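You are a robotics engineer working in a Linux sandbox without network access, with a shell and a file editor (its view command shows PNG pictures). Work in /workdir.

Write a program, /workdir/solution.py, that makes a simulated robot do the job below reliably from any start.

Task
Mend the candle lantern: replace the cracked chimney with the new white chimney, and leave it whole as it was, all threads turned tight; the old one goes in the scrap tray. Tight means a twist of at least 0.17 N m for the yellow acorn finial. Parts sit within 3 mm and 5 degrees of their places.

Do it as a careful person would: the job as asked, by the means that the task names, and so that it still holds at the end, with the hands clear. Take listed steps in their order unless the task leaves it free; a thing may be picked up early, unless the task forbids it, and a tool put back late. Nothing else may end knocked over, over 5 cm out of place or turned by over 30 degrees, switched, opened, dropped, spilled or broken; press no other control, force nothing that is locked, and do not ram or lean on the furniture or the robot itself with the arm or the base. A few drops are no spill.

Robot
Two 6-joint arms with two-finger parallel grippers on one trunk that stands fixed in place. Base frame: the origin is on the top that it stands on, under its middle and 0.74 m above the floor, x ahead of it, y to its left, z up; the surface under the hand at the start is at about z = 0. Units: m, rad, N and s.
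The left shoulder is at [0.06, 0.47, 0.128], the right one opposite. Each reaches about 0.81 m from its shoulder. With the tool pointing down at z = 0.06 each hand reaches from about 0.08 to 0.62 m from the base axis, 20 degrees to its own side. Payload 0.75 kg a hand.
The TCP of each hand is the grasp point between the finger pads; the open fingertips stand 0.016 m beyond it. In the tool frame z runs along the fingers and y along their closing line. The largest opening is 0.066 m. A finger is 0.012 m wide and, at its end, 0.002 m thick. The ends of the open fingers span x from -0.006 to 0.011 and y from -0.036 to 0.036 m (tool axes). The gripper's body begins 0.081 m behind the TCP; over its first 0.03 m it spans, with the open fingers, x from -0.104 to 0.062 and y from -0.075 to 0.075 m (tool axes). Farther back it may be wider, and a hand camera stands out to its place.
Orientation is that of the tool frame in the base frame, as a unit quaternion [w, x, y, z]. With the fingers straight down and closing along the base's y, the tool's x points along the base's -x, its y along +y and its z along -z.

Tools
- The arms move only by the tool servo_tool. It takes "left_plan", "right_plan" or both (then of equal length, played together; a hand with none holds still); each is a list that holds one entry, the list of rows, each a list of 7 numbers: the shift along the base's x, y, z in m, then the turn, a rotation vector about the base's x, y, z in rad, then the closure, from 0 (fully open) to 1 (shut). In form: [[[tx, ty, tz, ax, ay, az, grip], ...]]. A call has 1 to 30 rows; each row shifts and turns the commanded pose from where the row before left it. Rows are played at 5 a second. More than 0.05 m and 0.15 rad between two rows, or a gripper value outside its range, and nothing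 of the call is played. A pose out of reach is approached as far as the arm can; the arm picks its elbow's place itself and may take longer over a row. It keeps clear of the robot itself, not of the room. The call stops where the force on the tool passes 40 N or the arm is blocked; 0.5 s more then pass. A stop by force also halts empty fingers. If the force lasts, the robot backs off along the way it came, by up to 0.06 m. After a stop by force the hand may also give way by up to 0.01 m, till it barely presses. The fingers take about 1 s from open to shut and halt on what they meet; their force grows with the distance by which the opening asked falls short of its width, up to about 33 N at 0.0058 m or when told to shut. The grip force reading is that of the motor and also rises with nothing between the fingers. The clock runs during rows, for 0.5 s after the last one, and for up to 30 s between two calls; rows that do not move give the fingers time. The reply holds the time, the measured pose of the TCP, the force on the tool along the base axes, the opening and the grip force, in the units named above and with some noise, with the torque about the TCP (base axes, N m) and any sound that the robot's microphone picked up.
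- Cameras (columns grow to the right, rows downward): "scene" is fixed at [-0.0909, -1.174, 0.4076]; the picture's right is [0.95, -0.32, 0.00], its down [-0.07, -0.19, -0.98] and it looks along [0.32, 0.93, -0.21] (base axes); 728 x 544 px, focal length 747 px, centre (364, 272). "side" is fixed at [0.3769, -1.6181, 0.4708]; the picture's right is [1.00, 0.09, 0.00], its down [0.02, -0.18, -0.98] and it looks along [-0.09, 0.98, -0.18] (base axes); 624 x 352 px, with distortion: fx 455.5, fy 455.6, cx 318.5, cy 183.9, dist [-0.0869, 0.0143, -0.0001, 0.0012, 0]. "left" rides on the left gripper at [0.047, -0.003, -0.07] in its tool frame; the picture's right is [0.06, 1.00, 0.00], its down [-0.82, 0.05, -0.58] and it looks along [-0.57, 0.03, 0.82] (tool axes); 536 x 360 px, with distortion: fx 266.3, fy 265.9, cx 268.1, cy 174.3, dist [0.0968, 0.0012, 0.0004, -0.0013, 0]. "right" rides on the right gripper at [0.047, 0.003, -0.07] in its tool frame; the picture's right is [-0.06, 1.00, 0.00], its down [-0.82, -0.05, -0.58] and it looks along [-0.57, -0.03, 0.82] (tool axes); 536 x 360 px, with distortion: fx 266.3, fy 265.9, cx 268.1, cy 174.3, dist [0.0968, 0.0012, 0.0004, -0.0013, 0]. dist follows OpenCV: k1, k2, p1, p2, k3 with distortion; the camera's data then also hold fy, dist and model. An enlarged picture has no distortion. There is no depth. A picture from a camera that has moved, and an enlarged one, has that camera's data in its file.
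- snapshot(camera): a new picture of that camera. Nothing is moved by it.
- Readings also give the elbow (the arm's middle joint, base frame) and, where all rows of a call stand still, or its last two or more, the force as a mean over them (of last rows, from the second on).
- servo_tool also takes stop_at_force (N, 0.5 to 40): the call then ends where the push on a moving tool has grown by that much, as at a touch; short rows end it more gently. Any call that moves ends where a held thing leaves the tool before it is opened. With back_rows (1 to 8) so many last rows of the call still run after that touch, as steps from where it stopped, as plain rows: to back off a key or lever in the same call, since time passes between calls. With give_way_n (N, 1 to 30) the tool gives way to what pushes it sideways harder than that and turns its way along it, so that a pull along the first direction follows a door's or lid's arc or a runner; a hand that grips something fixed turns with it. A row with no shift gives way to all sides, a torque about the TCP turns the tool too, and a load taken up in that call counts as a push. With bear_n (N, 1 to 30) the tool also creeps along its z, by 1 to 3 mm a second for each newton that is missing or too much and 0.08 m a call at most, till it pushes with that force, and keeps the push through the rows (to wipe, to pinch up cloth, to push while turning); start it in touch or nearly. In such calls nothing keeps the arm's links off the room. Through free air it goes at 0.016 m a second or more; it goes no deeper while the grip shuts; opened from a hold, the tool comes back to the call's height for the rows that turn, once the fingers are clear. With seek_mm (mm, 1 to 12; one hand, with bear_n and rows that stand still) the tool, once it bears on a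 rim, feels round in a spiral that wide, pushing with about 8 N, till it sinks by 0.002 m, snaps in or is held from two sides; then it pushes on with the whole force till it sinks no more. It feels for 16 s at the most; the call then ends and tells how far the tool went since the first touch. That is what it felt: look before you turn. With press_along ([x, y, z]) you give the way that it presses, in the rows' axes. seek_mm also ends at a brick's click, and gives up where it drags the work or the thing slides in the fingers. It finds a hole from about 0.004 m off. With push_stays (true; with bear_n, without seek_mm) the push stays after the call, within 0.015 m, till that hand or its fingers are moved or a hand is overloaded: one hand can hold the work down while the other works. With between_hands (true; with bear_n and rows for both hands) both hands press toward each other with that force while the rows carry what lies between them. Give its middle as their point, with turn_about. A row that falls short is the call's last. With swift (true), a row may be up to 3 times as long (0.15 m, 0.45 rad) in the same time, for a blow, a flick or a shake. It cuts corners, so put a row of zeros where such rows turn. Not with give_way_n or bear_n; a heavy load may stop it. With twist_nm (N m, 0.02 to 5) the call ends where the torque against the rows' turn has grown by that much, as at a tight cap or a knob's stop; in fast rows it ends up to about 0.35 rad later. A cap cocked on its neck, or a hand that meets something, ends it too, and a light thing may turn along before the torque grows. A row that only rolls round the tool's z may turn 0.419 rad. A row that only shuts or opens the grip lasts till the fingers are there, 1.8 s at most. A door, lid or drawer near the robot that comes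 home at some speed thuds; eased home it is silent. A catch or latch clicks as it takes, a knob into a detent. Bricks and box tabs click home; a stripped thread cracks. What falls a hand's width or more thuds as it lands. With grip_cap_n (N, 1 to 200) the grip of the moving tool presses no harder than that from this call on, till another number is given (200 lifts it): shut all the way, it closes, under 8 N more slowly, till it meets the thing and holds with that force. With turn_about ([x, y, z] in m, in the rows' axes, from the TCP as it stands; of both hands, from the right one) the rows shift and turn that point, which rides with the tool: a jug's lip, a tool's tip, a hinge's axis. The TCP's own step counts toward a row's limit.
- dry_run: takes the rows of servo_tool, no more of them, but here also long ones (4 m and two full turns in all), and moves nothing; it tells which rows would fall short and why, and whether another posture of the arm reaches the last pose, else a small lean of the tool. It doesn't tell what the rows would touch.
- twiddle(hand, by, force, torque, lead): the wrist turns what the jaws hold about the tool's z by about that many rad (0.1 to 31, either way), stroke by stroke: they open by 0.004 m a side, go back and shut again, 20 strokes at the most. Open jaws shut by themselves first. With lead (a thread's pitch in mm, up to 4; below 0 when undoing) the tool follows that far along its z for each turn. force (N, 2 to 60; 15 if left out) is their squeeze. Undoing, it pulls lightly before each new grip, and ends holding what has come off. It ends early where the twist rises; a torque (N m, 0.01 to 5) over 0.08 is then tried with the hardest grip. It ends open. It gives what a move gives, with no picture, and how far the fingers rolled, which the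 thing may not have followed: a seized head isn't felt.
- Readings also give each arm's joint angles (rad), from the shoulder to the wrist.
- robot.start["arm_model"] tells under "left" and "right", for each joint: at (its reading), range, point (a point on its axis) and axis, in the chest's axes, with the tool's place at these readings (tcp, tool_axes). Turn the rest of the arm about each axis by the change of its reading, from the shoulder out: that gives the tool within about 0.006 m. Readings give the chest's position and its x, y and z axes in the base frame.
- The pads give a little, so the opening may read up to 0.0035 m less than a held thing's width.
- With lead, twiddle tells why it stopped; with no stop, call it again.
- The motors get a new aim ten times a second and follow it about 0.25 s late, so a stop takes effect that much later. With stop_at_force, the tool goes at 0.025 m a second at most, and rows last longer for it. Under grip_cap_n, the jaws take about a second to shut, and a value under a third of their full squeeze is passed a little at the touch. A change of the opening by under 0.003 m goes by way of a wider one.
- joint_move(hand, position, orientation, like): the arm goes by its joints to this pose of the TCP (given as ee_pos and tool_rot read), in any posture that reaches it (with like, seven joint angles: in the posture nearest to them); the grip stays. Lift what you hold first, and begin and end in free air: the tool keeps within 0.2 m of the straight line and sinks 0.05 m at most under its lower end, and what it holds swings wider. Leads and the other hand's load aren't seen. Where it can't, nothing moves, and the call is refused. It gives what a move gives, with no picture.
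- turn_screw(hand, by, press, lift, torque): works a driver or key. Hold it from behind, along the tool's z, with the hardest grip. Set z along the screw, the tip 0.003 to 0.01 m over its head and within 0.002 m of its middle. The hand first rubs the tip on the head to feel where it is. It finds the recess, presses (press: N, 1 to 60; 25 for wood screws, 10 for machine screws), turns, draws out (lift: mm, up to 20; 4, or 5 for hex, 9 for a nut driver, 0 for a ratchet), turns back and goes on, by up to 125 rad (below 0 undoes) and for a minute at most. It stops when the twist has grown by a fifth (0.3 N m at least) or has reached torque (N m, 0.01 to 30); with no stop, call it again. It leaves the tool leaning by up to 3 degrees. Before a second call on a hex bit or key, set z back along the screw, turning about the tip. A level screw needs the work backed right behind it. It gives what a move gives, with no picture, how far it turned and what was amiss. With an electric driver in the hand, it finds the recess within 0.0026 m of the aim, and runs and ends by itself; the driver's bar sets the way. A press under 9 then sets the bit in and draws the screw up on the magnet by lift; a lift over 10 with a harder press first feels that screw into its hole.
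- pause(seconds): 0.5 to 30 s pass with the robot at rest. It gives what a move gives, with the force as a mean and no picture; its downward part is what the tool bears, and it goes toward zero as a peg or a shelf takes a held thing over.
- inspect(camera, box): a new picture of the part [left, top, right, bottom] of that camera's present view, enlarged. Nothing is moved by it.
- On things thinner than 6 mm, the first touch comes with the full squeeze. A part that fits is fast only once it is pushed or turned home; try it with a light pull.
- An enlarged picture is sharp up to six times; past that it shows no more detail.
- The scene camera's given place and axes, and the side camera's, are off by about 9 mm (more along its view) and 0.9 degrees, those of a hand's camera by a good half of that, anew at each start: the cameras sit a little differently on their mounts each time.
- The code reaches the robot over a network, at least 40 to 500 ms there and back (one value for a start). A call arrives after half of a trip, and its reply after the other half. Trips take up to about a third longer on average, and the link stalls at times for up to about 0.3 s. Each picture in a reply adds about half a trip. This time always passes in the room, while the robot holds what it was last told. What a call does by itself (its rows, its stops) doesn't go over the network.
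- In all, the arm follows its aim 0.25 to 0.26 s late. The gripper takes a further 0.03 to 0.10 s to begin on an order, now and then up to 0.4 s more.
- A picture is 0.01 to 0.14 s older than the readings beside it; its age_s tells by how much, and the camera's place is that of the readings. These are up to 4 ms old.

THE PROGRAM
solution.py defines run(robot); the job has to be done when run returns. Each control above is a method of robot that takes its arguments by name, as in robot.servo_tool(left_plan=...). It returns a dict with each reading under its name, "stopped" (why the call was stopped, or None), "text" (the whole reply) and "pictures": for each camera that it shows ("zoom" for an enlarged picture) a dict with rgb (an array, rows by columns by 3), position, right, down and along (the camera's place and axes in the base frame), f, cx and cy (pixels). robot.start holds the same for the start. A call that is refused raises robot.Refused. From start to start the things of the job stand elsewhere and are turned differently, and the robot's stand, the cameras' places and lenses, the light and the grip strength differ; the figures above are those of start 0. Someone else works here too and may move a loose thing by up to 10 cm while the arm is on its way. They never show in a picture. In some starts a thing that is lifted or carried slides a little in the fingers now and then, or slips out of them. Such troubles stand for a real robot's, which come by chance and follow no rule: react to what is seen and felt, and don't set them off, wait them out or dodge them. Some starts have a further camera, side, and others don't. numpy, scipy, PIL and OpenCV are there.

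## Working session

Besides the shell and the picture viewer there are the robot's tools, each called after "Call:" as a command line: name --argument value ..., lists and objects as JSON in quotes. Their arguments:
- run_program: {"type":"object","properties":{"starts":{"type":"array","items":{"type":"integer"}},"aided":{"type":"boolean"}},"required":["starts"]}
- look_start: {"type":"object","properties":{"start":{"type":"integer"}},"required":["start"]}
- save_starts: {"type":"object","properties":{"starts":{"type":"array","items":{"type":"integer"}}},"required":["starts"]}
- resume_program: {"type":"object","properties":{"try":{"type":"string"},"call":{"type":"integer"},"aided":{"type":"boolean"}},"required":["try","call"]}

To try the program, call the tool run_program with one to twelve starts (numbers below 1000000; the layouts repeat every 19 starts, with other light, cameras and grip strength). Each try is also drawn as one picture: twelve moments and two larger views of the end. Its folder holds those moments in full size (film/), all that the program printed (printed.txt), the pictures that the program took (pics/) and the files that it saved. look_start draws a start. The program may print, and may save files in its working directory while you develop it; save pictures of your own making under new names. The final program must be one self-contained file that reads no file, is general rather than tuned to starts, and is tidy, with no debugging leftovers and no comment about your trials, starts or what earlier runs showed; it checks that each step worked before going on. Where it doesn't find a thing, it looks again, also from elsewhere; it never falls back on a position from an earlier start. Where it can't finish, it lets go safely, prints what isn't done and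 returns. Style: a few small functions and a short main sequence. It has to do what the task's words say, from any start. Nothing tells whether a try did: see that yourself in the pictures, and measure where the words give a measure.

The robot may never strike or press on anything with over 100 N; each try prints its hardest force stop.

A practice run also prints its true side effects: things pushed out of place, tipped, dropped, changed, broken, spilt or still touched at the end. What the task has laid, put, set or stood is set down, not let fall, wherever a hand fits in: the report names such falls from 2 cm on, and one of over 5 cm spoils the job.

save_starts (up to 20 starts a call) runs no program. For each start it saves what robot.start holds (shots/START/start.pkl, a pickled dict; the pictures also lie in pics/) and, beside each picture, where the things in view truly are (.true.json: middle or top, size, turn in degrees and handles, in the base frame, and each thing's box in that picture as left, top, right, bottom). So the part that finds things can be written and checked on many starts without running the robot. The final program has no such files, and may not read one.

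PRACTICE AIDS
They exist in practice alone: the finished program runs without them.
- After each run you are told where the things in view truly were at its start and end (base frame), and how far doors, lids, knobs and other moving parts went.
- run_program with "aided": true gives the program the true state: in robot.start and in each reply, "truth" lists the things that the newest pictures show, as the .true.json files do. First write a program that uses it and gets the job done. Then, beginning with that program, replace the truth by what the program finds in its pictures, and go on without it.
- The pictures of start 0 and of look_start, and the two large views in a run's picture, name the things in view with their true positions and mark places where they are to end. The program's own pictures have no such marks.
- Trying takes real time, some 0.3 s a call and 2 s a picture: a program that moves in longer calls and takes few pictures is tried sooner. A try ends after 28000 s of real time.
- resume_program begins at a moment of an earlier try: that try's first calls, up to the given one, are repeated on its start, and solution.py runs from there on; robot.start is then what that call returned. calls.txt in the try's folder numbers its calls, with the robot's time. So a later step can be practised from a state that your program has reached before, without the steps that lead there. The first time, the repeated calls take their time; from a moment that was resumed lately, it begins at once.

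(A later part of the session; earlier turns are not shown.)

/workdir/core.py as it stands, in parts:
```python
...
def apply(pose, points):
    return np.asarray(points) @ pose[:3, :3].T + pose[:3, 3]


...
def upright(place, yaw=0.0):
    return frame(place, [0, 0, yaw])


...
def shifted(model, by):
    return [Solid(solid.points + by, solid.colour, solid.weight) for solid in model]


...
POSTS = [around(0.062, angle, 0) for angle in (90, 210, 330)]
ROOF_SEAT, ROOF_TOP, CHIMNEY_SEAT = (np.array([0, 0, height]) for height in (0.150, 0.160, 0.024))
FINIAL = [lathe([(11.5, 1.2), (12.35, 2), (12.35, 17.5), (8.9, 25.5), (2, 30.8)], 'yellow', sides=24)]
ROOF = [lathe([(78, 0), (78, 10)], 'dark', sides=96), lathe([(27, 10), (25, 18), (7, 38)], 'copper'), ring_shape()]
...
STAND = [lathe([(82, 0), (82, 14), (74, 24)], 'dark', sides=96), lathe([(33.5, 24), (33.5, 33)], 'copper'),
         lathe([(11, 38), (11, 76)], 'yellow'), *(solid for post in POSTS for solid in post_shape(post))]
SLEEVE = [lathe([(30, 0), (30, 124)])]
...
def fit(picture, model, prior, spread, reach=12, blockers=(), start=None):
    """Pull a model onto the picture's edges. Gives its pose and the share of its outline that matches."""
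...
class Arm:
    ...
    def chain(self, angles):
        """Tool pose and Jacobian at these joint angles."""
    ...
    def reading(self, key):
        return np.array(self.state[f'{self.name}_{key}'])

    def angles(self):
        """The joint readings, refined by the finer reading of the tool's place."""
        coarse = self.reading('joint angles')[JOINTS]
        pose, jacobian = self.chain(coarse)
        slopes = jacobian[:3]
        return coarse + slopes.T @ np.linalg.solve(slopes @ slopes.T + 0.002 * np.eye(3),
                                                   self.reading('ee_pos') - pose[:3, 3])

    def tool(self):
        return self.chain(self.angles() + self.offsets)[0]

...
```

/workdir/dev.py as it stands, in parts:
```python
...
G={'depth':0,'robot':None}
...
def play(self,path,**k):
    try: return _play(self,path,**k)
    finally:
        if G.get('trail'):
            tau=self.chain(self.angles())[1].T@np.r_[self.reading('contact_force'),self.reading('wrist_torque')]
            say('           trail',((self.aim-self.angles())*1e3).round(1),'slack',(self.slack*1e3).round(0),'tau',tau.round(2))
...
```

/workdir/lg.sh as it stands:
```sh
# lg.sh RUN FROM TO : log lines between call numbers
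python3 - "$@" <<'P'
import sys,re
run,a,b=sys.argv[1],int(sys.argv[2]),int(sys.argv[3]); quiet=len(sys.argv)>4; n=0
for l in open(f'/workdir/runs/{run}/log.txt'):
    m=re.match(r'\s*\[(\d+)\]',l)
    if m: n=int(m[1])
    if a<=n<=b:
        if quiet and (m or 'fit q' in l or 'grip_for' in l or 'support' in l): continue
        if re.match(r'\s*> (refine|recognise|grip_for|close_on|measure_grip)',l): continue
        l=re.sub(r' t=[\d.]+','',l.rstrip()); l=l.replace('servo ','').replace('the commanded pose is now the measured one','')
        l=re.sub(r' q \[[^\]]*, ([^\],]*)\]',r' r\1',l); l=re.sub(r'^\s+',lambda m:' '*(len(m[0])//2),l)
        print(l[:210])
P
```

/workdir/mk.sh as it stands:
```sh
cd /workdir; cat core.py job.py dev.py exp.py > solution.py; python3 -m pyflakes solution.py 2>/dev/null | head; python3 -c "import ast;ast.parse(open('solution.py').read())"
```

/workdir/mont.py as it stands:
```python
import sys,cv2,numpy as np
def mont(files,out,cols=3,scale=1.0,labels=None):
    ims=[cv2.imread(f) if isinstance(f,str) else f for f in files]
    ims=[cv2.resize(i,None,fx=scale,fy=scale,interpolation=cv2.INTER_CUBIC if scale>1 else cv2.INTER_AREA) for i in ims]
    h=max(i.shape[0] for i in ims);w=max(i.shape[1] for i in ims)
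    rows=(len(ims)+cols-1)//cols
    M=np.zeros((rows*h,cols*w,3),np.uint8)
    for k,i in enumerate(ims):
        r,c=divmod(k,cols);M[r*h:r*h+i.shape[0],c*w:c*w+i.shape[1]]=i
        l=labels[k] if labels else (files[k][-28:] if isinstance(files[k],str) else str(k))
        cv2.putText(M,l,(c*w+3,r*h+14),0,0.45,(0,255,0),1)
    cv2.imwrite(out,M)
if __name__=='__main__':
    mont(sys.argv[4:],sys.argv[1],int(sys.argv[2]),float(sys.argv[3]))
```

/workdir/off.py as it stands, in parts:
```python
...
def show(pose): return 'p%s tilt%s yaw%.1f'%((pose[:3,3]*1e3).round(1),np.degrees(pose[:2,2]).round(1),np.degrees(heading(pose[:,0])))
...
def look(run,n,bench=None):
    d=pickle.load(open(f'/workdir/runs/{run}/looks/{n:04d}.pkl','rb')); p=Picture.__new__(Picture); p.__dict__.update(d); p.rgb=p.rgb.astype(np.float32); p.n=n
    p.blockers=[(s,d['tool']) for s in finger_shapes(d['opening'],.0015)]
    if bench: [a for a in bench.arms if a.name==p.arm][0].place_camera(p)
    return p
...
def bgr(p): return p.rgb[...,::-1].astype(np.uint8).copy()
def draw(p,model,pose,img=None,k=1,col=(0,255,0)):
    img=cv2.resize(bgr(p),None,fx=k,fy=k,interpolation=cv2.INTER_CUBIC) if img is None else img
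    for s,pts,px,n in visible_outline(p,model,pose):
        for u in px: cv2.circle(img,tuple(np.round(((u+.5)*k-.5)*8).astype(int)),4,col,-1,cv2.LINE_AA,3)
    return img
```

```bash
cd /workdir; python3 - <<'E'
d=open('dev.py').read()
d=d.replace("        if G.get('trail'):","""        with open('plays.txt','a') as f: print(G['robot'].n,int(self.name=='left'),int(bool(self.load)),*np.r_[self.aim,self.angles(),self.slack,self.chain(self.angles())[1].T@np.r_[self.reading('contact_force'),self.reading('wrist_torque')]].round(5),file=f)
        if G.get('trail'):""")
open('dev.py','w').write(d)
E
sh mk.sh; sh lg.sh 024_start15 413 440; sh lg.sh 024_start15 150 176 q | grep -v settle
```

```text
    [413] r  p [0.1551, -0.0041, 0.2632] r-0.202 F [-1.9, -11.8, -6.3] Tz 0.05 w 0.0302 0.0
CHECKPOINT 8 413
> screw_on  finial n=413
 > start_thread  finial n=413
    [414] r  p [0.1552, -0.0026, 0.3107] r-0.201 F [-2.1, -11.2, -8.3] Tz -0.02 w 0.0302 0.0
    [415] r  p [0.2899, -0.4573, 0.3057] r0.028 F [-3.0, 0.4, -1.9] Tz -0.03 w 0.0302 0.1
    [416] r  p [0.2937, -0.4733, 0.3048] r0.012 F [-4.1, -0.3, -3.9] Tz 0.0 w 0.0302 0.1
  > pick  left finial n=416
   > locate  left finial n=416
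    [417] l  p [0.3046, 0.4728, 0.3115] r-0.042 F [-0.4, 0.4, 1.0] Tz 0.02 w 0.0662 0.1
    [418] l  p [0.0481, 0.2359, 0.2637] r-0.014 F [-0.6, 4.9, -3.7] Tz 0.01 w 0.0662 0.0
    fit q=1.00 p[ 42.1 177.7  -1. ] tilt[0. 0.] yaw-113.7 pic 419
    < recognise True p[ 42.1 177.7  -1. ] tilt[0. 0.] yaw-113.7 TRUE [0.041, 0.179] z0.0 tilt0 yaw-110.0
   < grip_for p[ 0.  0. 22.] tilt[0. 0.] yaw-162.6
   > approach left finial p[ 0.  0. 22.] tilt[0. 0.] yaw-162.6 n=419
    [420] l  p [0.0448, 0.1765, 0.2628] r-0.035 F [-0.1, 5.2, -3.2] Tz 0.0 w 0.0662 0.1
    [421] l  p [0.0403, 0.1793, 0.0549] r-0.019 F [0.6, -0.6, 3.3] Tz 0.05 w 0.0662 0.0
    fit q=1.00 p[ 43.6 177.   -0.2] tilt[0. 0.] yaw-111.1 pic 422
    < refine  p[ 43.6 177.   -0.2] tilt[0. 0.] yaw-111.1 TRUE [0.041, 0.179] z0.0 tilt0 yaw-110.0
    [423] l  p [0.0405, 0.1797, 0.0541] r-0.019 F [-0.5, 1.7, 0.2] Tz 0.01 w 0.0363 0.0
    [424] l  p [0.0443, 0.177, 0.0529] r-0.047 F [0.5, 5.8, 0.9] Tz -0.07 w 0.0363 0.1
   settle True 1 [-1.1 -0.1  0.2 -2.  -2.2 -1.3]
    [425] l  p [0.0421, 0.1768, 0.0212] r-0.045 F [1.2, -0.9, 3.0] Tz 0.04 w 0.0363 0.0
   settle True 1 [ 0.5  0.3 -1.2 -3.7 -0.3  4.5]
    [426] l  p [0.0423, 0.1771, 0.0201] r-0.045 F [-0.1, -1.1, 8.0] Tz 0.01 w 0.0236 32.7
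    [427] l  p [0.0426, 0.1766, 0.0468] r-0.042 F [-0.3, -0.3, -5.4] Tz 0.0 w 0.0236 33.0
    [428] l  p [0.0433, 0.1764, 0.1006] r-0.042 F [-0.3, -1.2, -4.4] Tz 0.03 w 0.0236 33.2
    [429] l  p [0.0442, 0.1749, 0.1556] r-0.047 F [-0.2, -1.5, -4.3] Tz -0.05 w 0.0236 32.6
    [430] l  p [0.044, 0.1755, 0.2105] r-0.038 F [0.4, -0.8, -4.0] Tz -0.03 w 0.0236 33.3
    [431] l  p [0.0439, 0.1732, 0.263] r-0.049 F [0.9, 5.9, -3.9] Tz -0.02 w 0.0236 33.3
    fit q=0.97 p[ 42.9 174.1 264.9] tilt[ 0.3 -0.8] yaw-111.5 pic 432
    fit q=0.97 p[ 42.9 174.2 265. ] tilt[ 0.3 -0.7] yaw-111.5 pic 432
    fit q=0.97 p[ 42.9 174.1 265. ] tilt[ 0.3 -0.7] yaw-111.5 pic 432
   < measure_grip -0.0004 held p[ 42.8 174.4 243. ] tilt[ 0.3 -0.8] yaw-111.5 intool p[  0.3  -0.2 -21.6] tilt[0.4 0.5] yaw-17.1 TRUE [0.041, 0.176] z0.243 tilt0 yaw-110.0
  < pick -0.0004
  > locate  left lantern n=432
    [433] l  p [0.1454, 0.0494, 0.2632] r-0.031 F [-0.8, 8.1, -5.3] Tz -0.05 w 0.0236 33.2
    fit q=0.68 p[155.6  -5.5   0.1] tilt[ 0.  -0.4] yaw-89.9 pic 434
   < recognise True p[155.6  -5.5   0.1] tilt[ 0.  -0.4] yaw-89.9 TRUE [0.152, -0.005] z0.0 tilt0 yaw-90.0
    [435] l  p [0.2142, -0.0071, 0.2632] r-0.031 F [-3.8, 12.5, -6.8] Tz 0.02 w 0.0236 33.2
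    [436] l  p [0.2129, -0.007, 0.2006] r-0.026 F [3.4, -11.6, 3.0] Tz 0.02 w 0.0236 33.4
    [437] l  p [0.2123, -0.0074, 0.1975] r2.869 F [1.2, -7.6, 0.3] Tz 0.03 w 0.0236 33.0
    fit q=0.92 p[215.6  -4.8 200.6] tilt[-1.1  1.4] yaw77.1 pic 438
    fit q=0.92 p[215.6  -4.8 200.7] tilt[-1.1  1.3] yaw77.1 pic 438
    fit q=0.92 p[215.6  -4.8 200.6] tilt[-1.1  1.4] yaw77.1 pic 438
  < measure_grip 0.0001 held p[216.   -5.3 178.6] tilt[-1.1  1.4] yaw77.1 intool p[  0.2  -0.1 -21.8] tilt[1.1 0.7] yaw-17.1 TRUE [0.212, -0.005] z0.178 tilt0 yaw79.0
    fit q=0.71 p[156.6  -7.4   0.8] tilt[-0.1  0.1] yaw-91.3 pic 439
  < refine  p[156.6  -7.4   0.8] tilt[-0.1  0.1] yaw-91.3 TRUE [0.152, -0.005] z0.0 tilt0 yaw-90.0
  > lower left p[218.6  -8.8 160.8] tilt[0. 0.] yaw77.4 0.0150 n=439
    [440] l  p [0.2147, -0.0104, 0.1977] r2.873 F [-4.1, 11.4, -4.8] Tz 0.03 w 0.0236 33.1
 < regrip 0.0021
 > regrip left finial -1 n=157
  < refine  p[132.5  49.  163.9] tilt[-0. -0.] yaw-147.0 TRUE [0.129, 0.05] z0.163 tilt0 yaw170.0
 < regrip 0.0033
 > regrip left finial -1 n=164
  < refine  p[132.   48.6 165.1] tilt[0. 0.] yaw-175.1 TRUE [0.128, 0.049] z0.165 tilt0 yaw141.0
 < regrip 0.0045
 > regrip left finial -1 n=170
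  < refine  p[131.9  48.3 166.2] tilt[0. 0.] yaw156.5 TRUE [0.128, 0.049] z0.166 tilt0 yaw112.0
 < regrip 0.0055
```

```bash
cd /workdir; sh lg.sh 024_start15 440 466 | cut -c1-150; sh lg.sh 024_start15 128 146 | cut -c1-150 | grep -B12 -A3 "TROUBLE" | head -40
```

```text
    [440] l  p [0.2147, -0.0104, 0.1977] r2.873 F [-4.1, 11.4, -4.8] Tz 0.03 w 0.0236 33.1
    [441] l  p [0.2149, -0.0118, 0.1954] r2.866 F [-3.3, 11.7, -4.4] Tz 0.02 w 0.0236 32.8
   settle True 2 [ 0.2  0.4 -0.9 -0.3  0.9  2.7]
    [442] l  p [0.2152, -0.0111, 0.1885] r2.869 F [4.0, -14.5, 4.3] Tz 0.02 w 0.0236 33.1
     support 2.2 z 169.8
    [443] l  p [0.2158, -0.0108, 0.1879] r2.869 F [4.4, -13.2, 5.2] Tz 0.02 w 0.0236 32.5
     support 3.1 z 169.1
    [444] l  p [0.2159, -0.011, 0.1878] r2.866 F [0.6, 1.9, 9.0] Tz 0.0 w 0.0236 32.8
     support 9.0 z 169.1
  < lower 0.0083
    [445] l {'twist_nm': 0.1} p [0.209, -0.0128, 0.1874] r-2.923 F [-3.7, 9.3, 5.6] Tz 0.04 w 0.0236 32.6
 < start_thread left
 > regrip left finial 1 n=445
    [446] l  p [0.2109, -0.0136, 0.1828] r-2.93 F [-0.6, -1.7, 2.9] Tz 0.01 w 0.0364 0.4
    [447] l  p [0.2121, -0.0129, 0.1795] r2.864 F [0.7, -2.1, 1.8] Tz 0.02 w 0.0364 0.1
    fit q=0.19 p[212.5 -12.1 168.3] tilt[ 0. -0.] yaw104.9 pic 448
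  ! refine TROUBLE the finial is not where it was
 ! regrip TROUBLE the finial is not where it was
! screw_on TROUBLE the finial is not where it was
> clear_hands  n=448
    [449] l  p [0.2118, -0.0121, 0.2245] r2.873 F [-4.9, 12.9, -6.4] Tz 0.02 w 0.0364 0.1
    [450] l  p [0.2113, -0.0141, 0.2623] r2.868 F [-0.7, 1.7, -4.1] Tz 0.05 w 0.0364 0.0
> screw_on  finial n=450
 > go_to_finial  finial n=450
    [451] l  p [0.2118, -0.0154, 0.3022] r2.868 F [2.6, -9.5, 3.6] Tz 0.0 w 0.0364 0.1
    [452] l  p [0.2745, 0.2856, 0.3154] r1.335 F [3.2, -4.2, 2.8] Tz 0.01 w 0.0364 0.0
    [453] l  p [0.3062, 0.4735, 0.3158] r-0.033 F [-4.1, -1.3, -4.8] Tz 0.04 w 0.0364 0.0
  > locate  right lantern n=453
    [454] r  p [0.2963, -0.4741, 0.3063] r0.01 F [0.8, 0.2, 0.5] Tz 0.01 w 0.0656 0.2
    [455] r  p [0.1388, -0.0665, 0.2631] r0.033 F [-1.3, -8.4, -5.3] Tz -0.03 w 0.0656 0.1
    fit q=0.69 p[155.7  -7.    0.4] tilt[0.2 0. ] yaw-90.0 pic 456
   < recognise True p[155.7  -7.    0.4] tilt[0.2 0. ] yaw-90.0 TRUE [0.152, -0.006] z0.0 tilt0 yaw-90.0
  < grip_for p[ 0.  0. 22.] tilt[-0.  0.] yaw-18.9
  > approach right finial p[ 0.  0. 22.] tilt[-0.  0.] yaw-18.9 n=456
    [457] r  p [0.2166, -0.0065, 0.2659] r0.007 F [-4.2, -11.8, -7.8] Tz -0.03 w 0.0656 0.1
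    [458] r  p [0.2148, -0.0084, 0.2195] r0.019 F [4.3, 13.5, 4.5] Tz -0.01 w 0.0656 0.0
    fit q=0.08 p[217.4  -7.9 167.3] tilt[ 0. -0.] yaw-90.0 pic 459
   ! refine TROUBLE the finial is not where it was
  ! approach TROUBLE the finial is not where it was
 ! go_to_finial TROUBLE the finial is not where it was
! screw_on TROUBLE the finial is not where it was
> clear_hands  n=459
    [460] r  p [0.2147, -0.0079, 0.2667] r0.021 F [-4.3, -11.7, -7.4] Tz -0.01 w 0.0656 0.1
> screw_on  finial n=460
 > go_to_finial  finial n=460
  > locate  right lantern n=460
    [461] r  p [0.141, -0.0672, 0.2644] r0.01 F [1.9, 9.9, 4.8] Tz 0.03 w 0.0656 0.1
    fit q=0.69 p[155.8  -6.9   0.3] tilt[0.1 0.1] yaw-89.6 pic 462
   < recognise True p[155.8  -6.9   0.3] tilt[0.1 0.1] yaw-89.6 TRUE [0.152, -0.006] z0.0 tilt0 yaw-90.0
  < grip_for p[ 0.  0. 22.] tilt[-0.  0.] yaw-19.2
  > approach right finial p[ 0.  0. 22.] tilt[-0.  0.] yaw-19.2 n=462
    [463] r  p [0.2181, -0.0072, 0.2643] r0.016 F [-1.7, -3.2, -0.9] Tz -0.01 w 0.0656 0.1
    [464] r  p [0.2159, -0.0076, 0.2193] r0.012 F [4.6, 12.7, 4.4] Tz 0.03 w 0.0656 0.0
    fit q=0.10 p[217.6  -7.8 166.4] tilt[ 0. -0.] yaw-89.6 pic 465
   ! refine TROUBLE the finial is not where it was
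  ! approach TROUBLE the finial is not where it was
 ! go_to_finial TROUBLE the finial is not where it was
! screw_on TROUBLE the finial is not where it was
> clear_hands  n=465
    [466] r  p [0.2152, -0.008, 0.2665] r0.009 F [-4.1, -12.6, -6.7] Tz 0.01 w 0.0656 0.1
> screw_on  finial n=466
 > go_to_finial  finial n=466
  > locate  right lantern n=466
    [128] l  p [0.1251, 0.0507, 0.1783] r2.862 F [-1.5, 2.8, -0.2] Tz -0.02 w 0.0363 0.0
    [129] l  p [0.1262, 0.0505, 0.1775] r-2.927 F [0.1, -1.8, 3.0] Tz 0.0 w 0.0363 0.0
    fit q=0.18 p[127.6  51.8 161.1] tilt[0. 0.] yaw-114.4 pic 130
  ! refine TROUBLE the finial is not where it was
 ! regrip TROUBLE the finial is not where it was
! unscrew TROUBLE the finial is not where it was
> clear_hands  n=130
    [131] l  p [0.1258, 0.0508, 0.2178] r-2.936 F [0.0, -0.8, -3.9] Tz 0.0 w 0.0363 0.1
    [132] l  p [0.1257, 0.0499, 0.2626] r-2.923 F [-1.3, 7.5, -4.3] Tz -0.04 w 0.0363 0.1
```

```bash
cd /workdir; cat > t31.py <<'E'
from off import *
run='024_start15'; ims=[]
for n in(434,439,448,459,130):
    p=look(run,n); ims.append(bgr(p)); print(n,[ (t['centre'],t['tilt'],t['yaw'],t['foot_top_z']) for t in p.truth if 'finial' in t['name']])
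ims[1]=draw(look(run,439),STAND+shifted(ROOF,ROOF_SEAT),upright([.1566,-.0074,.0008],np.radians(-91.3)))
ims.append(draw(look(run,130),FINIAL,upright([.1276,.0518,.1611])))
mont(ims,'v/a.png',2)
E
python3 t31.py; for s in 8 4; do grep -B3 -A1 "> lower.* 0.0150\|< lower" runs/024_start$s/log.txt | grep "< lower\|> lower" | tail -8 | cut -c1-100; done;  sh lg.sh 024_start15 116 130 | cut -c1-150
```

```text
434 [([0.144, 0.052, 0.259], 1, -94.0, [0.244, 0.275]), ([0.105, 0.197, 0.016], 0, -92.0, [0.0, 0.031]), ([0.31, -0.138, 0.016], 0, -141.0, [0.0, 0.031])]
439 [([0.212, -0.005, 0.194], 0, 79.0, [0.178, 0.209]), ([0.105, 0.197, 0.016], 0, -92.0, [0.0, 0.031]), ([0.31, -0.138, 0.016], 0, -141.0, [0.0, 0.031])]
448 [([0.211, -0.017, 0.18], 34, 126.0, [0.157, 0.202]), ([0.105, 0.197, 0.016], 0, -92.0, [0.0, 0.031]), ([0.31, -0.138, 0.016], 0, -141.0, [0.0, 0.031])]
459 [([0.211, -0.017, 0.18], 34, 126.0, [0.157, 0.202]), ([0.105, 0.197, 0.016], 0, -92.0, [0.0, 0.031]), ([0.31, -0.138, 0.016], 0, -141.0, [0.0, 0.031])]
130 [([0.041, 0.179, 0.016], 0, -110.0, [0.0, 0.031]), ([0.129, 0.048, 0.177], 0, -133.0, [0.161, 0.192]), ([0.128, -0.06, 0.175], 0, -91.0, [0.16, 0.191])]
  < lower -0.0001
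  < lower -0.0008
    > lower left p[349.1  49.2 159.6] tilt[0. 0.] yaw83.0 0.0150 t=849.0 n=485
    < lower 0.0069
    > lower left p[250.2  94.5 160.2] tilt[0. 0.] yaw81.2 0.0150 t=1035.7 n=588
    < lower 0.0071
    > lower right p[309.2  40.8 161.8] tilt[0. 0.] yaw103.0 0.0150 t=1349.6 n=754
    < lower 0.0105
  < lower -0.0009
    > lower right p[238.8 -19.1 160.1] tilt[0. 0.] yaw97.5 0.0150 t=772.0 n=448
    < lower 0.0076
    > lower left p[116.7 -20.8 161.1] tilt[0. 0.] yaw100.0 0.0150 t=985.4 n=561
    < lower 0.0074
    > lower right p[ 154.1 -114.2  160.9] tilt[0. 0.] yaw98.0 0.0150 t=1166.6 n=661
    < lower 0.0081
    < lower 0.0022
    [117] l  p [0.1215, 0.051, 0.261] r-0.03 F [0.3, -9.9, 3.6] Tz -0.02 w 0.066 0.1
    [118] l  p [0.1262, 0.055, 0.2128] r-0.031 F [1.0, -9.9, 2.2] Tz -0.04 w 0.066 0.2
    fit q=1.00 p[126.6  53.3 160.9] tilt[0. 0.] yaw-85.9 pic 119
   < refine  p[126.6  53.3 160.9] tilt[0. 0.] yaw-85.9 TRUE [0.123, 0.054] z0.16 tilt0 yaw-87.0
    [120] l  p [0.1274, 0.055, 0.213] r-0.031 F [1.7, -6.4, 1.9] Tz 0.01 w 0.0359 0.0
    [121] l  p [0.123, 0.0524, 0.2136] r-0.031 F [-1.5, 8.0, -3.5] Tz -0.02 w 0.0359 0.0
   settle True 1 [ 1.8 -0.3 -0.1  1.4 -0.8  0.7]
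    [122] l  p [0.1252, 0.0517, 0.1818] r-0.033 F [0.2, -0.7, 3.5] Tz 0.01 w 0.0359 0.0
   settle True 1 [-0.5  0.5 -1.3  3.  -0.2 -2.2]
 < go_to_finial left
 > regrip left finial -1 n=122
    [123] l  p [0.1257, 0.0514, 0.1804] r-2.929 F [0.1, 1.3, 1.5] Tz 0.01 w 0.0359 0.2
    fit q=0.88 p[126.9  52.8 160.6] tilt[-0. -0.] yaw-85.9 pic 124
  < refine  p[126.9  52.8 160.6] tilt[-0. -0.] yaw-85.9 TRUE [0.123, 0.054] z0.16 tilt0 yaw-87.0
   settle True 0 [-0.7  0.3 -0.2  0.5  1.2 -2.8]
    [125] l  p [0.1253, 0.0514, 0.1803] r-2.93 F [-0.7, -0.9, 4.1] Tz -0.01 w 0.0237 33.0
 < regrip 0.0000
    [126] l  p [0.1253, 0.0513, 0.1802] r-2.932 F [-0.6, -0.3, 12.1] Tz 0.0 w 0.0237 32.6
    [127] l  p [0.1248, 0.0507, 0.1812] r2.857 F [-0.5, -2.1, 9.4] Tz -0.03 w 0.0234 33.3
 > regrip left finial -1 n=127
    [128] l  p [0.1251, 0.0507, 0.1783] r2.862 F [-1.5, 2.8, -0.2] Tz -0.02 w 0.0363 0.0
    [129] l  p [0.1262, 0.0505, 0.1775] r-2.927 F [0.1, -1.8, 3.0] Tz 0.0 w 0.0363 0.0
    fit q=0.18 p[127.6  51.8 161.1] tilt[0. 0.] yaw-114.4 pic 130
  ! refine TROUBLE the finial is not where it was
 ! regrip TROUBLE the finial is not where it was
! unscrew TROUBLE the finial is not where it was
> clear_hands  n=130
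```

View /workdir/v/a.png

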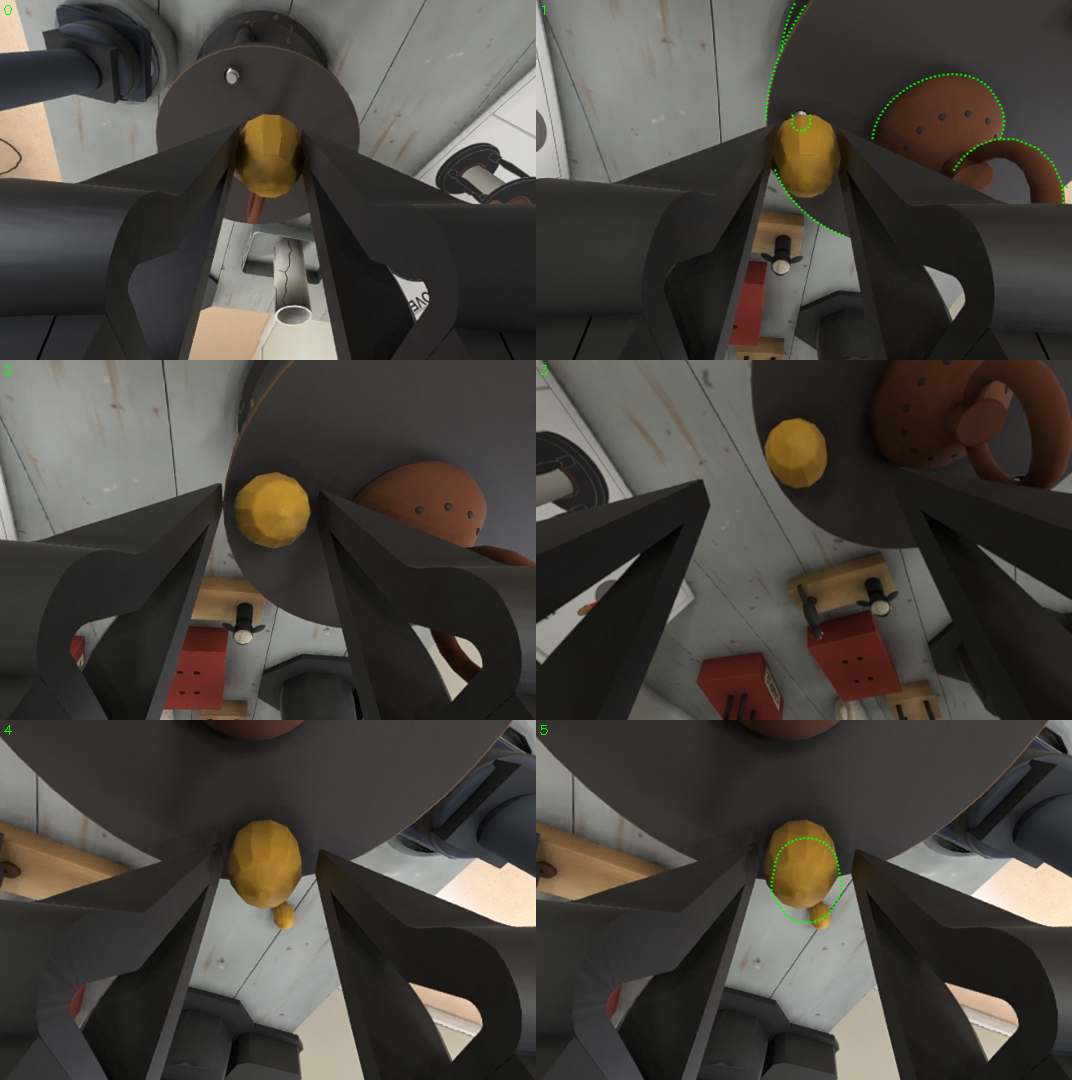

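```bash
cd /workdir; cat > t32.py <<'E'
from off import *
run='024_start15'; p=look(run,439); held=p.tool@p.grip; p.blockers+=[(s,held) for s in FINIAL]
model=STAND+shifted(ROOF,ROOF_SEAT)+shifted(SLEEVE,CHIMNEY_SEAT); L=upright([.1556,-.0055,0],np.radians(-89.9))
print([ (t['name'],t['centre'],t['tilt'],t['yaw']) for t in p.truth if 'lantern' in t['name']])
print('held',show(held),'tool',show(p.tool))
for sp in ([.004,.004,.003,.005,.005,.05],[.01,.01,.01,.05,.05,.1]):
  for r in (12,28):
    pose,q=fit(p,model,L,sp,r); print(show(pose),round(q,2),(apply(pose,POSTS[0]+[0,0,.167])*1e3).round(1))
im=draw(p,model,pose,k=4); draw(look(run,439),FINIAL,held,im,k=4,col=(0,0,255))
cv2.imwrite('v/a.png',im[100:900,800:1700])
E
python3 t32.py
```

```text
[('black candle lantern', [0.152, -0.005, 0.084], 0, -90.0), ('round lantern roof', [0.152, -0.006, 0.189], 0, -90.0)]
held p[216.   -5.3 178.6] tilt[-1.1  1.4] yaw77.1 tool p[215.9  -5.4 200.4] tilt[ 0.4 -0.3] yaw-85.7
p[156.6  -7.4   0.8] tilt[-0.1  0.1] yaw-91.3 0.71 [218.2  -8.5 167.9]
p[156.6  -7.4   0.8] tilt[-0.1  0.1] yaw-91.3 0.71 [218.2  -8.5 167.9]
p[157.7  -7.8   0.7] tilt[-0.5  0.2] yaw-90.5 0.8 [218.1  -7.6 168.2]
p[157.7  -7.8   0.7] tilt[-0.5  0.2] yaw-90.5 0.8 [218.1  -7.6 168.2]
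```

View /workdir/v/a.png

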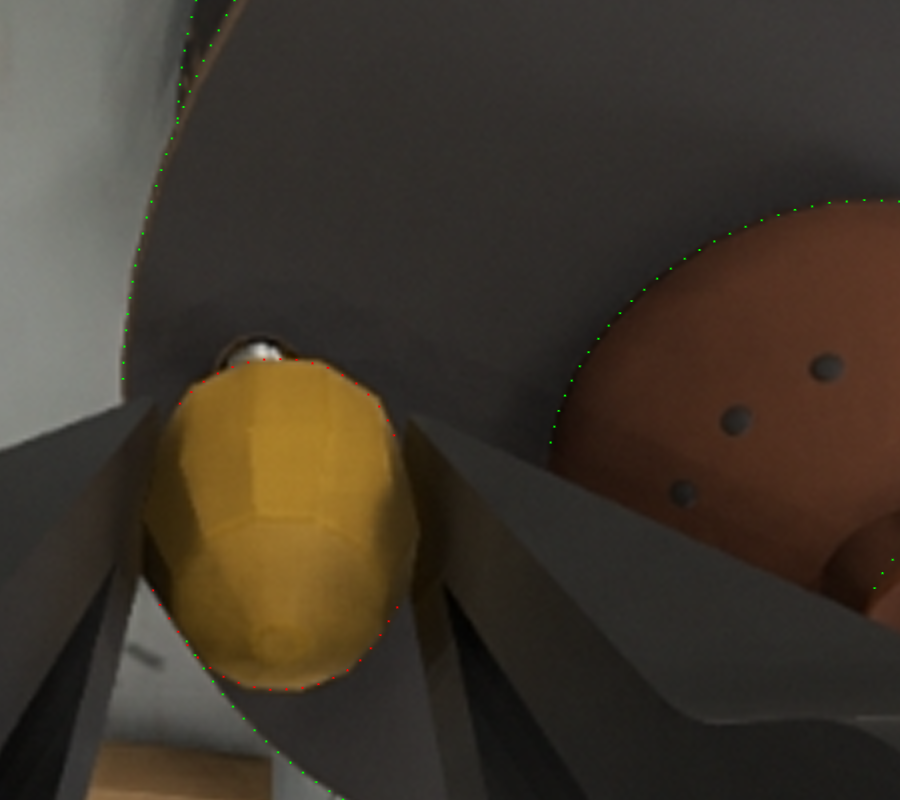

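```bash
cd /workdir; sh lg.sh 024_start4 456 535 | grep -v "fit q\|settle\|> regrip\|grip_for" | cut -c1-135 | sed 's/ w 0\.0/ w/' | awk '/twist_nm|< refine|TROUBLE|> tighten|< regrip/ {print prev; print} {prev=$0}' | uniq | grep -v "regrip" | head -70
```

```text
    [456] r {'twist_nm': 0.1} p [0.2337, -0.016, 0.1836] r2.901 F [2.8, 7.9, 13.9] Tz 0.0 w231 32.5
    [458] r  p [0.2363, -0.017, 0.1746] r-2.869 F [2.5, 7.0, 4.0] Tz -0.01 w363 0.0
  ! refine TROUBLE the finial is not where it was
! screw_on TROUBLE the finial is not where it was
    [467] r  p [0.2137, -0.0281, 0.2174] r0.023 F [4.2, 11.9, 3.9] Tz -0.01 w66 0.1
   < refine  p[220.3 -28.9 166.7] tilt[0. 0.] yaw-66.9 TRUE [0.215, -0.029] z0.166 tilt0 yaw99.0
    [475] r  p [0.2156, -0.0272, 0.1865] r-2.873 F [1.0, 2.9, 2.1] Tz -0.04 w362 0.0
  < refine  p[221.  -27.9 167.8] tilt[-0.  0.] yaw-67.2 TRUE [0.215, -0.029] z0.166 tilt0 yaw99.0
    [477] r  p [0.2154, -0.0276, 0.1864] r-2.878 F [-0.7, -3.1, 0.3] Tz 0.02 w233 32.9
    [478] r  p [0.2154, -0.0276, 0.1863] r-2.878 F [2.8, 8.9, 9.3] Tz -0.01 w233 32.9
    [479] r {'twist_nm': 0.1} p [0.2154, -0.0285, 0.1848] r2.913 F [1.4, 3.6, 7.8] Tz 0.02 w233 33.0
    [481] r  p [0.2157, -0.0287, 0.1809] r-2.873 F [2.5, 5.0, 2.2] Tz -0.02 w366 0.0
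  < refine  p[221.2 -29.  166.9] tilt[0. 0.] yaw-38.7 TRUE [0.215, -0.03] z0.165 tilt0 yaw128.0
    [486] r  p [0.2161, -0.0278, 0.1864] r-2.883 F [-1.0, -2.3, 0.2] Tz -0.05 w233 32.7
    [487] r  p [0.2161, -0.0278, 0.1864] r-2.883 F [-0.6, -1.7, 0.4] Tz -0.04 w233 33.2
    [488] r {'twist_nm': 0.1} p [0.2164, -0.0264, 0.185] r2.909 F [1.6, 6.3, 6.3] Tz 0.01 w235 33.1
    [490] r  p [0.2162, -0.0272, 0.1826] r-2.873 F [1.2, 6.0, 1.9] Tz -0.02 w364 0.1
  < refine  p[222.  -28.  165.7] tilt[0. 0.] yaw-10.4 TRUE [0.216, -0.029] z0.164 tilt0 yaw157.0
    [493] r  p [0.2166, -0.0274, 0.1878] r-2.878 F [-0.1, 2.2, -0.4] Tz -0.04 w237 32.7
    [494] r  p [0.2167, -0.0274, 0.1877] r-2.876 F [3.1, 9.6, 7.4] Tz 0.0 w237 33.4
    [495] r {'twist_nm': 0.1} p [0.2171, -0.0279, 0.1866] r2.913 F [1.8, 3.0, 5.3] Tz 0.0 w236 32.9
    [497] r  p [0.2162, -0.0271, 0.1853] r-2.866 F [1.8, 2.9, 1.4] Tz 0.0 w364 0.0
  < refine  p[222.6 -28.7 164.4] tilt[0. 0.] yaw17.9 TRUE [0.217, -0.029] z0.163 tilt0 yaw-173.0
    [501] r  p [0.2176, -0.0268, 0.1856] r-2.875 F [-0.3, -1.0, -0.4] Tz 0.02 w237 33.3
    [502] r  p [0.2176, -0.0267, 0.1856] r-2.871 F [0.9, 0.8, 1.5] Tz 0.02 w237 33.1
    [503] r {'twist_nm': 0.1} p [0.2184, -0.0272, 0.1844] r2.915 F [3.2, 7.2, 7.4] Tz 0.06 w232 33.4
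    [505] r  p [0.2166, -0.0269, 0.1814] r-2.869 F [-0.6, -0.2, -0.7] Tz 0.01 w363 0.0
  < refine  p[223.9 -28.9 163. ] tilt[0. 0.] yaw46.4 TRUE [0.218, -0.03] z0.162 tilt0 yaw-143.0
    [512] r  p [0.2184, -0.0283, 0.1818] r-2.871 F [2.1, 7.2, 4.6] Tz -0.01 w235 32.5
    [513] r  p [0.2184, -0.0282, 0.1818] r-2.869 F [2.1, 6.7, 7.5] Tz -0.01 w235 33.0
    [514] r {'twist_nm': 0.1} p [0.2184, -0.0305, 0.1814] r0.122 F [-2.1, -6.0, -0.8] Tz 0.04 w235 32.9
    [515] r {'twist_nm': 0.1} p [0.2189, -0.0295, 0.1807] r2.92 F [1.5, 4.8, 5.1] Tz 0.04 w233 33.0
    [517] r  p [0.2178, -0.0284, 0.1808] r-2.868 F [0.6, 3.7, 1.0] Tz 0.0 w364 0.1
  < refine  p[224.4 -30.9 161.7] tilt[-0.  0.] yaw74.7 TRUE [0.219, -0.031] z0.161 tilt0 yaw-112.0
    [521] r  p [0.2189, -0.0305, 0.1814] r-2.873 F [0.6, -0.3, 0.0] Tz 0.01 w237 33.3
    [522] r  p [0.2189, -0.0305, 0.1813] r-2.873 F [-2.3, -5.2, 0.7] Tz -0.01 w237 32.7
    [523] r {'twist_nm': 0.1} p [0.219, -0.0315, 0.1811] r0.11 F [-0.3, -4.6, 0.7] Tz 0.09 w237 32.8
    [524] r {'twist_nm': 0.1} p [0.2191, -0.0315, 0.181] r0.424 F [-2.2, -4.8, 0.5] Tz -0.23 w233 33.0 STOP stopped in row 4 (right
 > tighten right finial n=524
    [526] r  p [0.2191, -0.0325, 0.1831] r-2.897 F [-3.8, -10.4, -3.8] Tz 0.01 w362 0.2
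   < refine  p[224.4 -32.6 161.4] tilt[0. 0.] yaw-114.8 TRUE [0.219, -0.033] z0.16 tilt0 yaw62.0
    [530] r  p [0.2194, -0.0321, 0.1822] r-2.875 F [3.8, 12.7, 1.3] Tz 0.0 w239 33.4
    [531] r  p [0.2195, -0.0321, 0.1821] r-2.873 F [3.7, 9.9, 6.5] Tz -0.02 w239 33.3
    [532] r {'twist_nm': 0.23} p [0.2194, -0.0327, 0.1819] r-2.683 F [-1.6, -4.5, -0.5] Tz -0.06 w235 32.9 STOP stopped in row 13 (
```

```bash
cd /workdir; sh lg.sh 024_start4 661 768 | grep -v "fit q\|settle\|> regrip\|grip_for" | cut -c1-150 | sed 's/ w 0\.0/ w/' | awk '/twist_nm|< refine|< recog|TROUBLE|> tighten|< lower|> lower|STOP|> carry/ {print}' | head -50
```

```text
  < lower 0.0081
    [667] r {'twist_nm': 0.1} p [0.1495, -0.1118, 0.1854] r2.902 F [0.9, 2.7, 7.8] Tz -0.01 w233 33.4
  ! refine TROUBLE the finial is not where it was
 ! regrip TROUBLE the finial is not where it was
! screw_on TROUBLE the finial is not where it was
   < recognise True p[ 98.5 -71.7   0.3] tilt[ 0.2 -0. ] yaw-89.3 TRUE [0.095, -0.072] z0.0 tilt0 yaw-8.0
   ! refine TROUBLE the finial is not where it was
  ! approach TROUBLE the finial is not where it was
 ! go_to_finial TROUBLE the finial is not where it was
! screw_on TROUBLE the finial is not where it was
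   < recognise True p[ 98.7 -71.3  -0.1] tilt[ 0.3 -0.1] yaw-127.3 TRUE [0.095, -0.072] z0.0 tilt0 yaw-8.0
   < refine  p[ 41.5 -92.9 161.2] tilt[ 0. -0.] yaw-127.3 TRUE [0.038, -0.095] z0.16 tilt0 yaw107.0
  < refine  p[ 41.7 -91.8 160.6] tilt[ 0. -0.] yaw-127.3 TRUE [0.038, -0.095] z0.16 tilt0 yaw107.0
    [697] r {'twist_nm': 0.1} p [0.0385, -0.0917, 0.1825] r-2.854 F [-0.8, 0.9, -0.1] Tz -0.18 w239 32.7 STOP stopped in row 2 (right hand): the t
 > tighten right finial n=697
   < refine  p[ 41.9 -91.6 160.9] tilt[ 0. -0.] yaw-128.7 TRUE [0.037, -0.095] z0.16 tilt0 yaw111.0
    [704] r {'twist_nm': 0.23} p [0.0386, -0.0923, 0.1799] r-2.539 F [-0.7, 1.4, 1.5] Tz -0.02 w232 33.0 STOP stopped in row 20 (right hand): the 
 > carry_lantern  p[171.  -38.6   0. ] tilt[ 0. -0.] yaw-75.4 n=707
   < recognise True p[ 98.1 -71.4  -0.3] tilt[ 0.4 -0.1] yaw-127.5 TRUE [0.095, -0.072] z0.0 tilt0 yaw-8.0
   < refine  p[ 98.8 -72.3  -0. ] tilt[0.1 0.1] yaw-127.4 TRUE [0.095, -0.072] z0.0 tilt0 yaw-8.0
    [721] r  p [0.0949, -0.0709, 0.2245] r0.572 F [0.0, 2.0, 1.8] Tz -0.04 w301 0.9 STOP stopped in row 1 (right hand): the held thing left the to
  ! approach TROUBLE the right arm was stopped: stopped in row 1 (right hand): the held thing left the tool; 
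 ! carry_lantern TROUBLE the right arm was stopped: stopped in row 1 (right hand): the held thing left the tool; 
! put_back TROUBLE the right arm was stopped: stopped in row 1 (right hand): the held thing left the tool; 
 > carry_lantern  p[171.  -38.6   0. ] tilt[ 0. -0.] yaw-75.4 n=722
   < recognise True p[ 98.7 -73.   -0.1] tilt[ 0.3 -0.1] yaw-126.3 TRUE [0.095, -0.073] z0.0 tilt0 yaw-7.0
   < refine  p[ 99.1 -73.5   0.1] tilt[0.1 0.1] yaw-126.3 TRUE [0.095, -0.073] z0.0 tilt0 yaw-7.0
    [735] r  p [0.0979, -0.071, 0.2247] r0.553 F [-0.2, 1.6, 0.9] Tz -0.01 w3 0.1 STOP stopped in row 3 (right hand): the held thing left the tool
  ! approach TROUBLE the right arm was stopped: stopped in row 3 (right hand): the held thing left the tool; 
 ! carry_lantern TROUBLE the right arm was stopped: stopped in row 3 (right hand): the held thing left the tool; 
! put_back TROUBLE the right arm was stopped: stopped in row 3 (right hand): the held thing left the tool; 
 > carry_lantern  p[171.  -38.6   0. ] tilt[ 0. -0.] yaw-75.4 n=736
   < recognise True p[100.9 -74.4  -0.2] tilt[ 0.3 -0. ] yaw-124.1 TRUE [0.097, -0.074] z0.0 tilt0 yaw-4.0
   < refine  p[101.5 -74.7   0. ] tilt[0.  0.2] yaw-123.8 TRUE [0.097, -0.074] z0.0 tilt0 yaw-4.0
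  > lower right p[171.  -38.6   0. ] tilt[ 0. -0.] yaw-75.4 0.0120 n=750
  < lower 0.0022
   < recognise False p[172.7 -36.4   2.2] tilt[-0.2 -0.7] yaw-75.4 TRUE [0.168, -0.031] z0.0 tilt0 yaw106.0
   < recognise True p[170.6 -29.2  -0.7] tilt[0.4 0.3] yaw-78.0 TRUE [0.168, -0.031] z0.0 tilt0 yaw106.0
```

```bash
cd /workdir; sh lg.sh 024_start8 485 770 | grep -v "fit q\|settle\|> regrip\|grip_for" | cut -c1-150 | sed 's/ w 0\.0/ w/' | awk '/STOP|< recog|! screw|> tighten|< lower|> lower|> carry/ {print prev; print} /< refine/ {prev=$0}' | awk '!s[$0]++' | head -60
```

```text
  < lower 0.0069
  < refine  p[348.   53.9 161.2] tilt[-0. -0.] yaw-106.2 TRUE [0.347, 0.058] z0.161 tilt0 yaw-117.0
    [549] l {'twist_nm': 0.1} p [0.3496, 0.0619, 0.185] r-0.525 F [2.1, -2.8, 2.0] Tz -0.23 w233 32.8 STOP stopped in row 4 (left hand): the torqu
 > tighten left finial n=549
   < refine  p[348.2  54.1 160.2] tilt[-0. -0.] yaw65.7 TRUE [0.347, 0.058] z0.16 tilt0 yaw59.0
    [561] l {'twist_nm': 0.23} p [0.3502, 0.0617, 0.185] r2.599 F [1.5, -2.5, 2.0] Tz 0.01 w233 33.4 STOP stopped in row 10 (left hand): the torqu
    < recognise True p[ 53.1 159.    0.3] tilt[-0.  0.] yaw-122.7 TRUE [0.052, 0.161] z0.0 tilt0 yaw-134.0
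    < refine  p[ 52.9 160.1   0.2] tilt[0. 0.] yaw-113.2 TRUE [0.052, 0.161] z0.0 tilt0 yaw-134.0
   < recognise True p[286.2  46.7   0. ] tilt[ 0.3 -0.1] yaw-84.2 TRUE [0.286, 0.049] z0.0 tilt0 yaw-82.0
  < refine  p[287.8  45.2   0.2] tilt[-0.  0.] yaw-82.7 TRUE [0.286, 0.049] z0.0 tilt0 yaw-82.0
  > lower left p[250.2  94.5 160.2] tilt[0. 0.] yaw81.2 0.0150 n=588
  < lower 0.0071
! screw_on TROUBLE the finial is not where it was
   < recognise True p[298.4  64.4   0. ] tilt[0.1 0.1] yaw-83.1 TRUE [0.298, 0.068] z0.0 tilt0 yaw-82.0
  < refine  p[261.1 114.  166.8] tilt[ 0. -0.] yaw-83.4 TRUE [0.26, 0.117] z0.166 tilt0 yaw69.0
   < recognise True p[312.1  86.5  -0.3] tilt[ 0.1 -0.1] yaw-63.9 TRUE [0.311, 0.09] z0.0 tilt0 yaw-63.0
  < refine  p[261.2 128.4 162.2] tilt[-0. -0.] yaw20.3 TRUE [0.259, 0.131] z0.162 tilt0 yaw-156.0
   < recognise True p[313.1 101.5  -0.2] tilt[0.1 0. ] yaw-63.3 TRUE [0.312, 0.105] z0.0 tilt0 yaw-63.0
  < refine  p[262.1 137.2 160.7] tilt[-0. -0.] yaw-63.1 TRUE [0.26, 0.14] z0.161 tilt0 yaw-124.0
    [696] l {'twist_nm': 0.1} p [0.2633, 0.1439, 0.1834] r-0.087 F [0.7, -1.7, 1.4] Tz -0.13 w234 32.8 STOP stopped in row 29 (left hand): the tor
 > tighten left finial n=696
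   < refine  p[261.5 136.8 160.6] tilt[-0. -0.] yaw80.0 TRUE [0.26, 0.139] z0.16 tilt0 yaw64.0
    [726] l {'twist_nm': 0.23} p [0.2626, 0.1443, 0.183] r2.712 F [1.3, -1.8, 1.9] Tz -0.01 w234 32.6 STOP stopped in row 5 (left hand): the torqu
    < recognise True p[  82.3 -141.7   -0.2] tilt[-0. -0.] yaw-71.4 TRUE [0.083, -0.14] z0.0 tilt0 yaw-76.0
    < refine  p[  83.  -142.    -0.5] tilt[-0. -0.] yaw-41.2 TRUE [0.083, -0.14] z0.0 tilt0 yaw-76.0
   < recognise True p[313.6 102.2  -0.6] tilt[0. 0.] yaw-65.4 TRUE [0.311, 0.105] z0.0 tilt0 yaw-64.0
  < refine  p[315.9 102.4   1.8] tilt[-0.3 -0. ] yaw-66.2 TRUE [0.311, 0.105] z0.0 tilt0 yaw-64.0
  > lower right p[309.2  40.8 161.8] tilt[0. 0.] yaw103.0 0.0150 n=754
  < lower 0.0105
```

```bash
cd /workdir; sh lg.sh 024_start8 592 598 | cut -c1-130; sh lg.sh 024_start8 610 640 | grep -v "settle\|> regrip" | cut -c1-130 | head -40
```

```text
    [592] l  p [0.2527, 0.1003, 0.2006] r2.758 F [-2.8, 5.8, -1.7] Tz -0.03 w 0.0233 32.5
   settle True 4 [-0.4  0.4 -0.7  6.1 -0.2 -6.9]
    [593] l  p [0.2526, 0.1005, 0.1979] r2.752 F [1.2, -2.6, 3.0] Tz 0.0 w 0.0233 33.3
     support 2.0 z 173.2
    [594] l  p [0.2525, 0.1006, 0.1954] r2.752 F [1.6, -4.0, 3.2] Tz 0.03 w 0.0233 33.0
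     support 2.1 z 170.7
    [595] l  p [0.2524, 0.101, 0.1938] r2.752 F [1.3, -1.1, 3.6] Tz -0.02 w 0.0233 32.9
     support 2.9 z 169.1
    [596] l  p [0.2522, 0.1013, 0.192] r2.752 F [0.8, -2.2, 12.3] Tz -0.05 w 0.0233 32.9
     support 11.2 z 167.3
  < lower 0.0071
    [597] l {'twist_nm': 0.1} p [0.2525, 0.1005, 0.1888] r-3.028 F [2.7, -5.6, 8.2] Tz 0.03 w 0.0233 33.0
 < start_thread left
 > regrip left finial 1 n=597
    [598] l  p [0.252, 0.1004, 0.188] r-3.039 F [0.5, -5.6, 1.9] Tz 0.01 w 0.0363 0.0
    [610] l  p [0.2611, 0.1234, 0.2241] r-0.148 F [-4.3, 6.6, -4.2] Tz -0.01 w 0.036 0.2
    [611] l  p [0.263, 0.1212, 0.1931] r-0.152 F [-0.2, -0.9, 3.3] Tz -0.01 w 0.036 0.0
 < go_to_finial left
    [612] l  p [0.2643, 0.1205, 0.1833] r2.744 F [4.4, -7.1, 1.9] Tz 0.02 w 0.036 0.1
    fit q=0.71 p[261.1 114.  166.8] tilt[ 0. -0.] yaw-83.4 pic 613
  < refine  p[261.1 114.  166.8] tilt[ 0. -0.] yaw-83.4 TRUE [0.26, 0.117] z0.166 tilt0 yaw69.0
    [614] l  p [0.2611, 0.1231, 0.1935] r2.758 F [0.0, 1.2, -3.6] Tz 0.0 w 0.036 0.1
    [615] l  p [0.2616, 0.121, 0.1951] r2.756 F [-1.9, 2.0, -2.3] Tz -0.03 w 0.036 0.1
    [616] l  p [0.2626, 0.1219, 0.1959] r2.754 F [-3.5, 7.0, -3.7] Tz 0.01 w 0.036 0.0
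    [617] l  p [0.2615, 0.1204, 0.1918] r2.751 F [0.4, -0.9, 2.6] Tz -0.01 w 0.036 0.0
    [618] l  p [0.262, 0.1208, 0.1911] r2.751 F [-0.5, 2.4, 3.6] Tz -0.02 w 0.0236 32.8
 < regrip 0.0067
    [619] l  p [0.262, 0.1208, 0.1911] r2.751 F [-0.1, 2.2, 5.7] Tz 0.01 w 0.0236 33.1
    [620] l {'twist_nm': 0.1} p [0.2627, 0.1205, 0.1896] r-3.033 F [1.4, -0.4, 11.5] Tz 0.03 w 0.0233 32.8
    [621] l  p [0.2614, 0.1201, 0.1879] r-3.037 F [1.7, -1.3, 3.2] Tz 0.01 w 0.0353 0.1
    [622] l  p [0.2578, 0.1179, 0.1795] r2.728 F [4.6, -8.6, 1.3] Tz -0.16 w 0.0353 0.0
    fit q=0.28 p[261.4 118.  164.8] tilt[0. 0.] yaw-55.4 pic 623
  ! refine TROUBLE the finial is not where it was
 ! regrip TROUBLE the finial is not where it was
! screw_on TROUBLE the finial is not where it was
> clear_hands  n=623
    [624] l  p [0.2581, 0.1216, 0.234] r2.756 F [0.4, -0.4, -4.7] Tz 0.0 w 0.0353 0.1
    [625] l  p [0.2596, 0.1169, 0.2654] r2.728 F [-4.3, 7.0, -5.5] Tz 0.02 w 0.0353 0.1
> screw_on  finial n=625
 > go_to_finial  finial n=625
  > locate  left lantern n=625
    [626] l  p [0.2597, 0.1168, 0.2655] r2.724 F [-2.6, 4.2, -3.6] Tz -0.02 w 0.0661 0.0
    [627] l  p [0.2693, 0.1262, 0.2731] r-0.147 F [-3.7, 5.8, -3.5] Tz 0.01 w 0.0661 0.1
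    fit q=0.14 p[299.2  70.6   0.5] tilt[-0.   0.1] yaw-82.9 pic 628
    fit q=0.61 p[312.2  86.5  -0.3] tilt[ 0.1 -0. ] yaw-81.6 pic 628
    fit q=0.55 p[312.1  86.5  -0.3] tilt[ 0.1 -0. ] yaw-102.0 pic 628
    fit q=0.79 p[312.1  86.5  -0.4] tilt[ 0.1 -0.1] yaw-63.9 pic 628
    fit q=0.56 p[312.1  86.5  -0.3] tilt[ 0.1 -0. ] yaw-122.3 pic 628
    fit q=0.62 p[312.1  86.5  -0.3] tilt[ 0.1 -0. ] yaw-40.5 pic 628
    fit q=0.61 p[312.2  86.5  -0.3] tilt[ 0.1 -0. ] yaw-81.6 pic 628
    fit q=0.56 p[312.1  86.5  -0.3] tilt[ 0.1 -0. ] yaw-102.5 pic 628
    fit q=0.79 p[312.1  86.5  -0.3] tilt[ 0.1 -0.1] yaw-63.9 pic 628
    fit q=0.56 p[312.2  86.5  -0.3] tilt[ 0.1 -0. ] yaw-122.3 pic 628
    fit q=0.61 p[312.2  86.5  -0.3] tilt[ 0.1 -0. ] yaw-44.5 pic 628
    fit q=0.10 p[298.8  98.4   0.3] tilt[-0.  0.] yaw-81.7 pic 628
```

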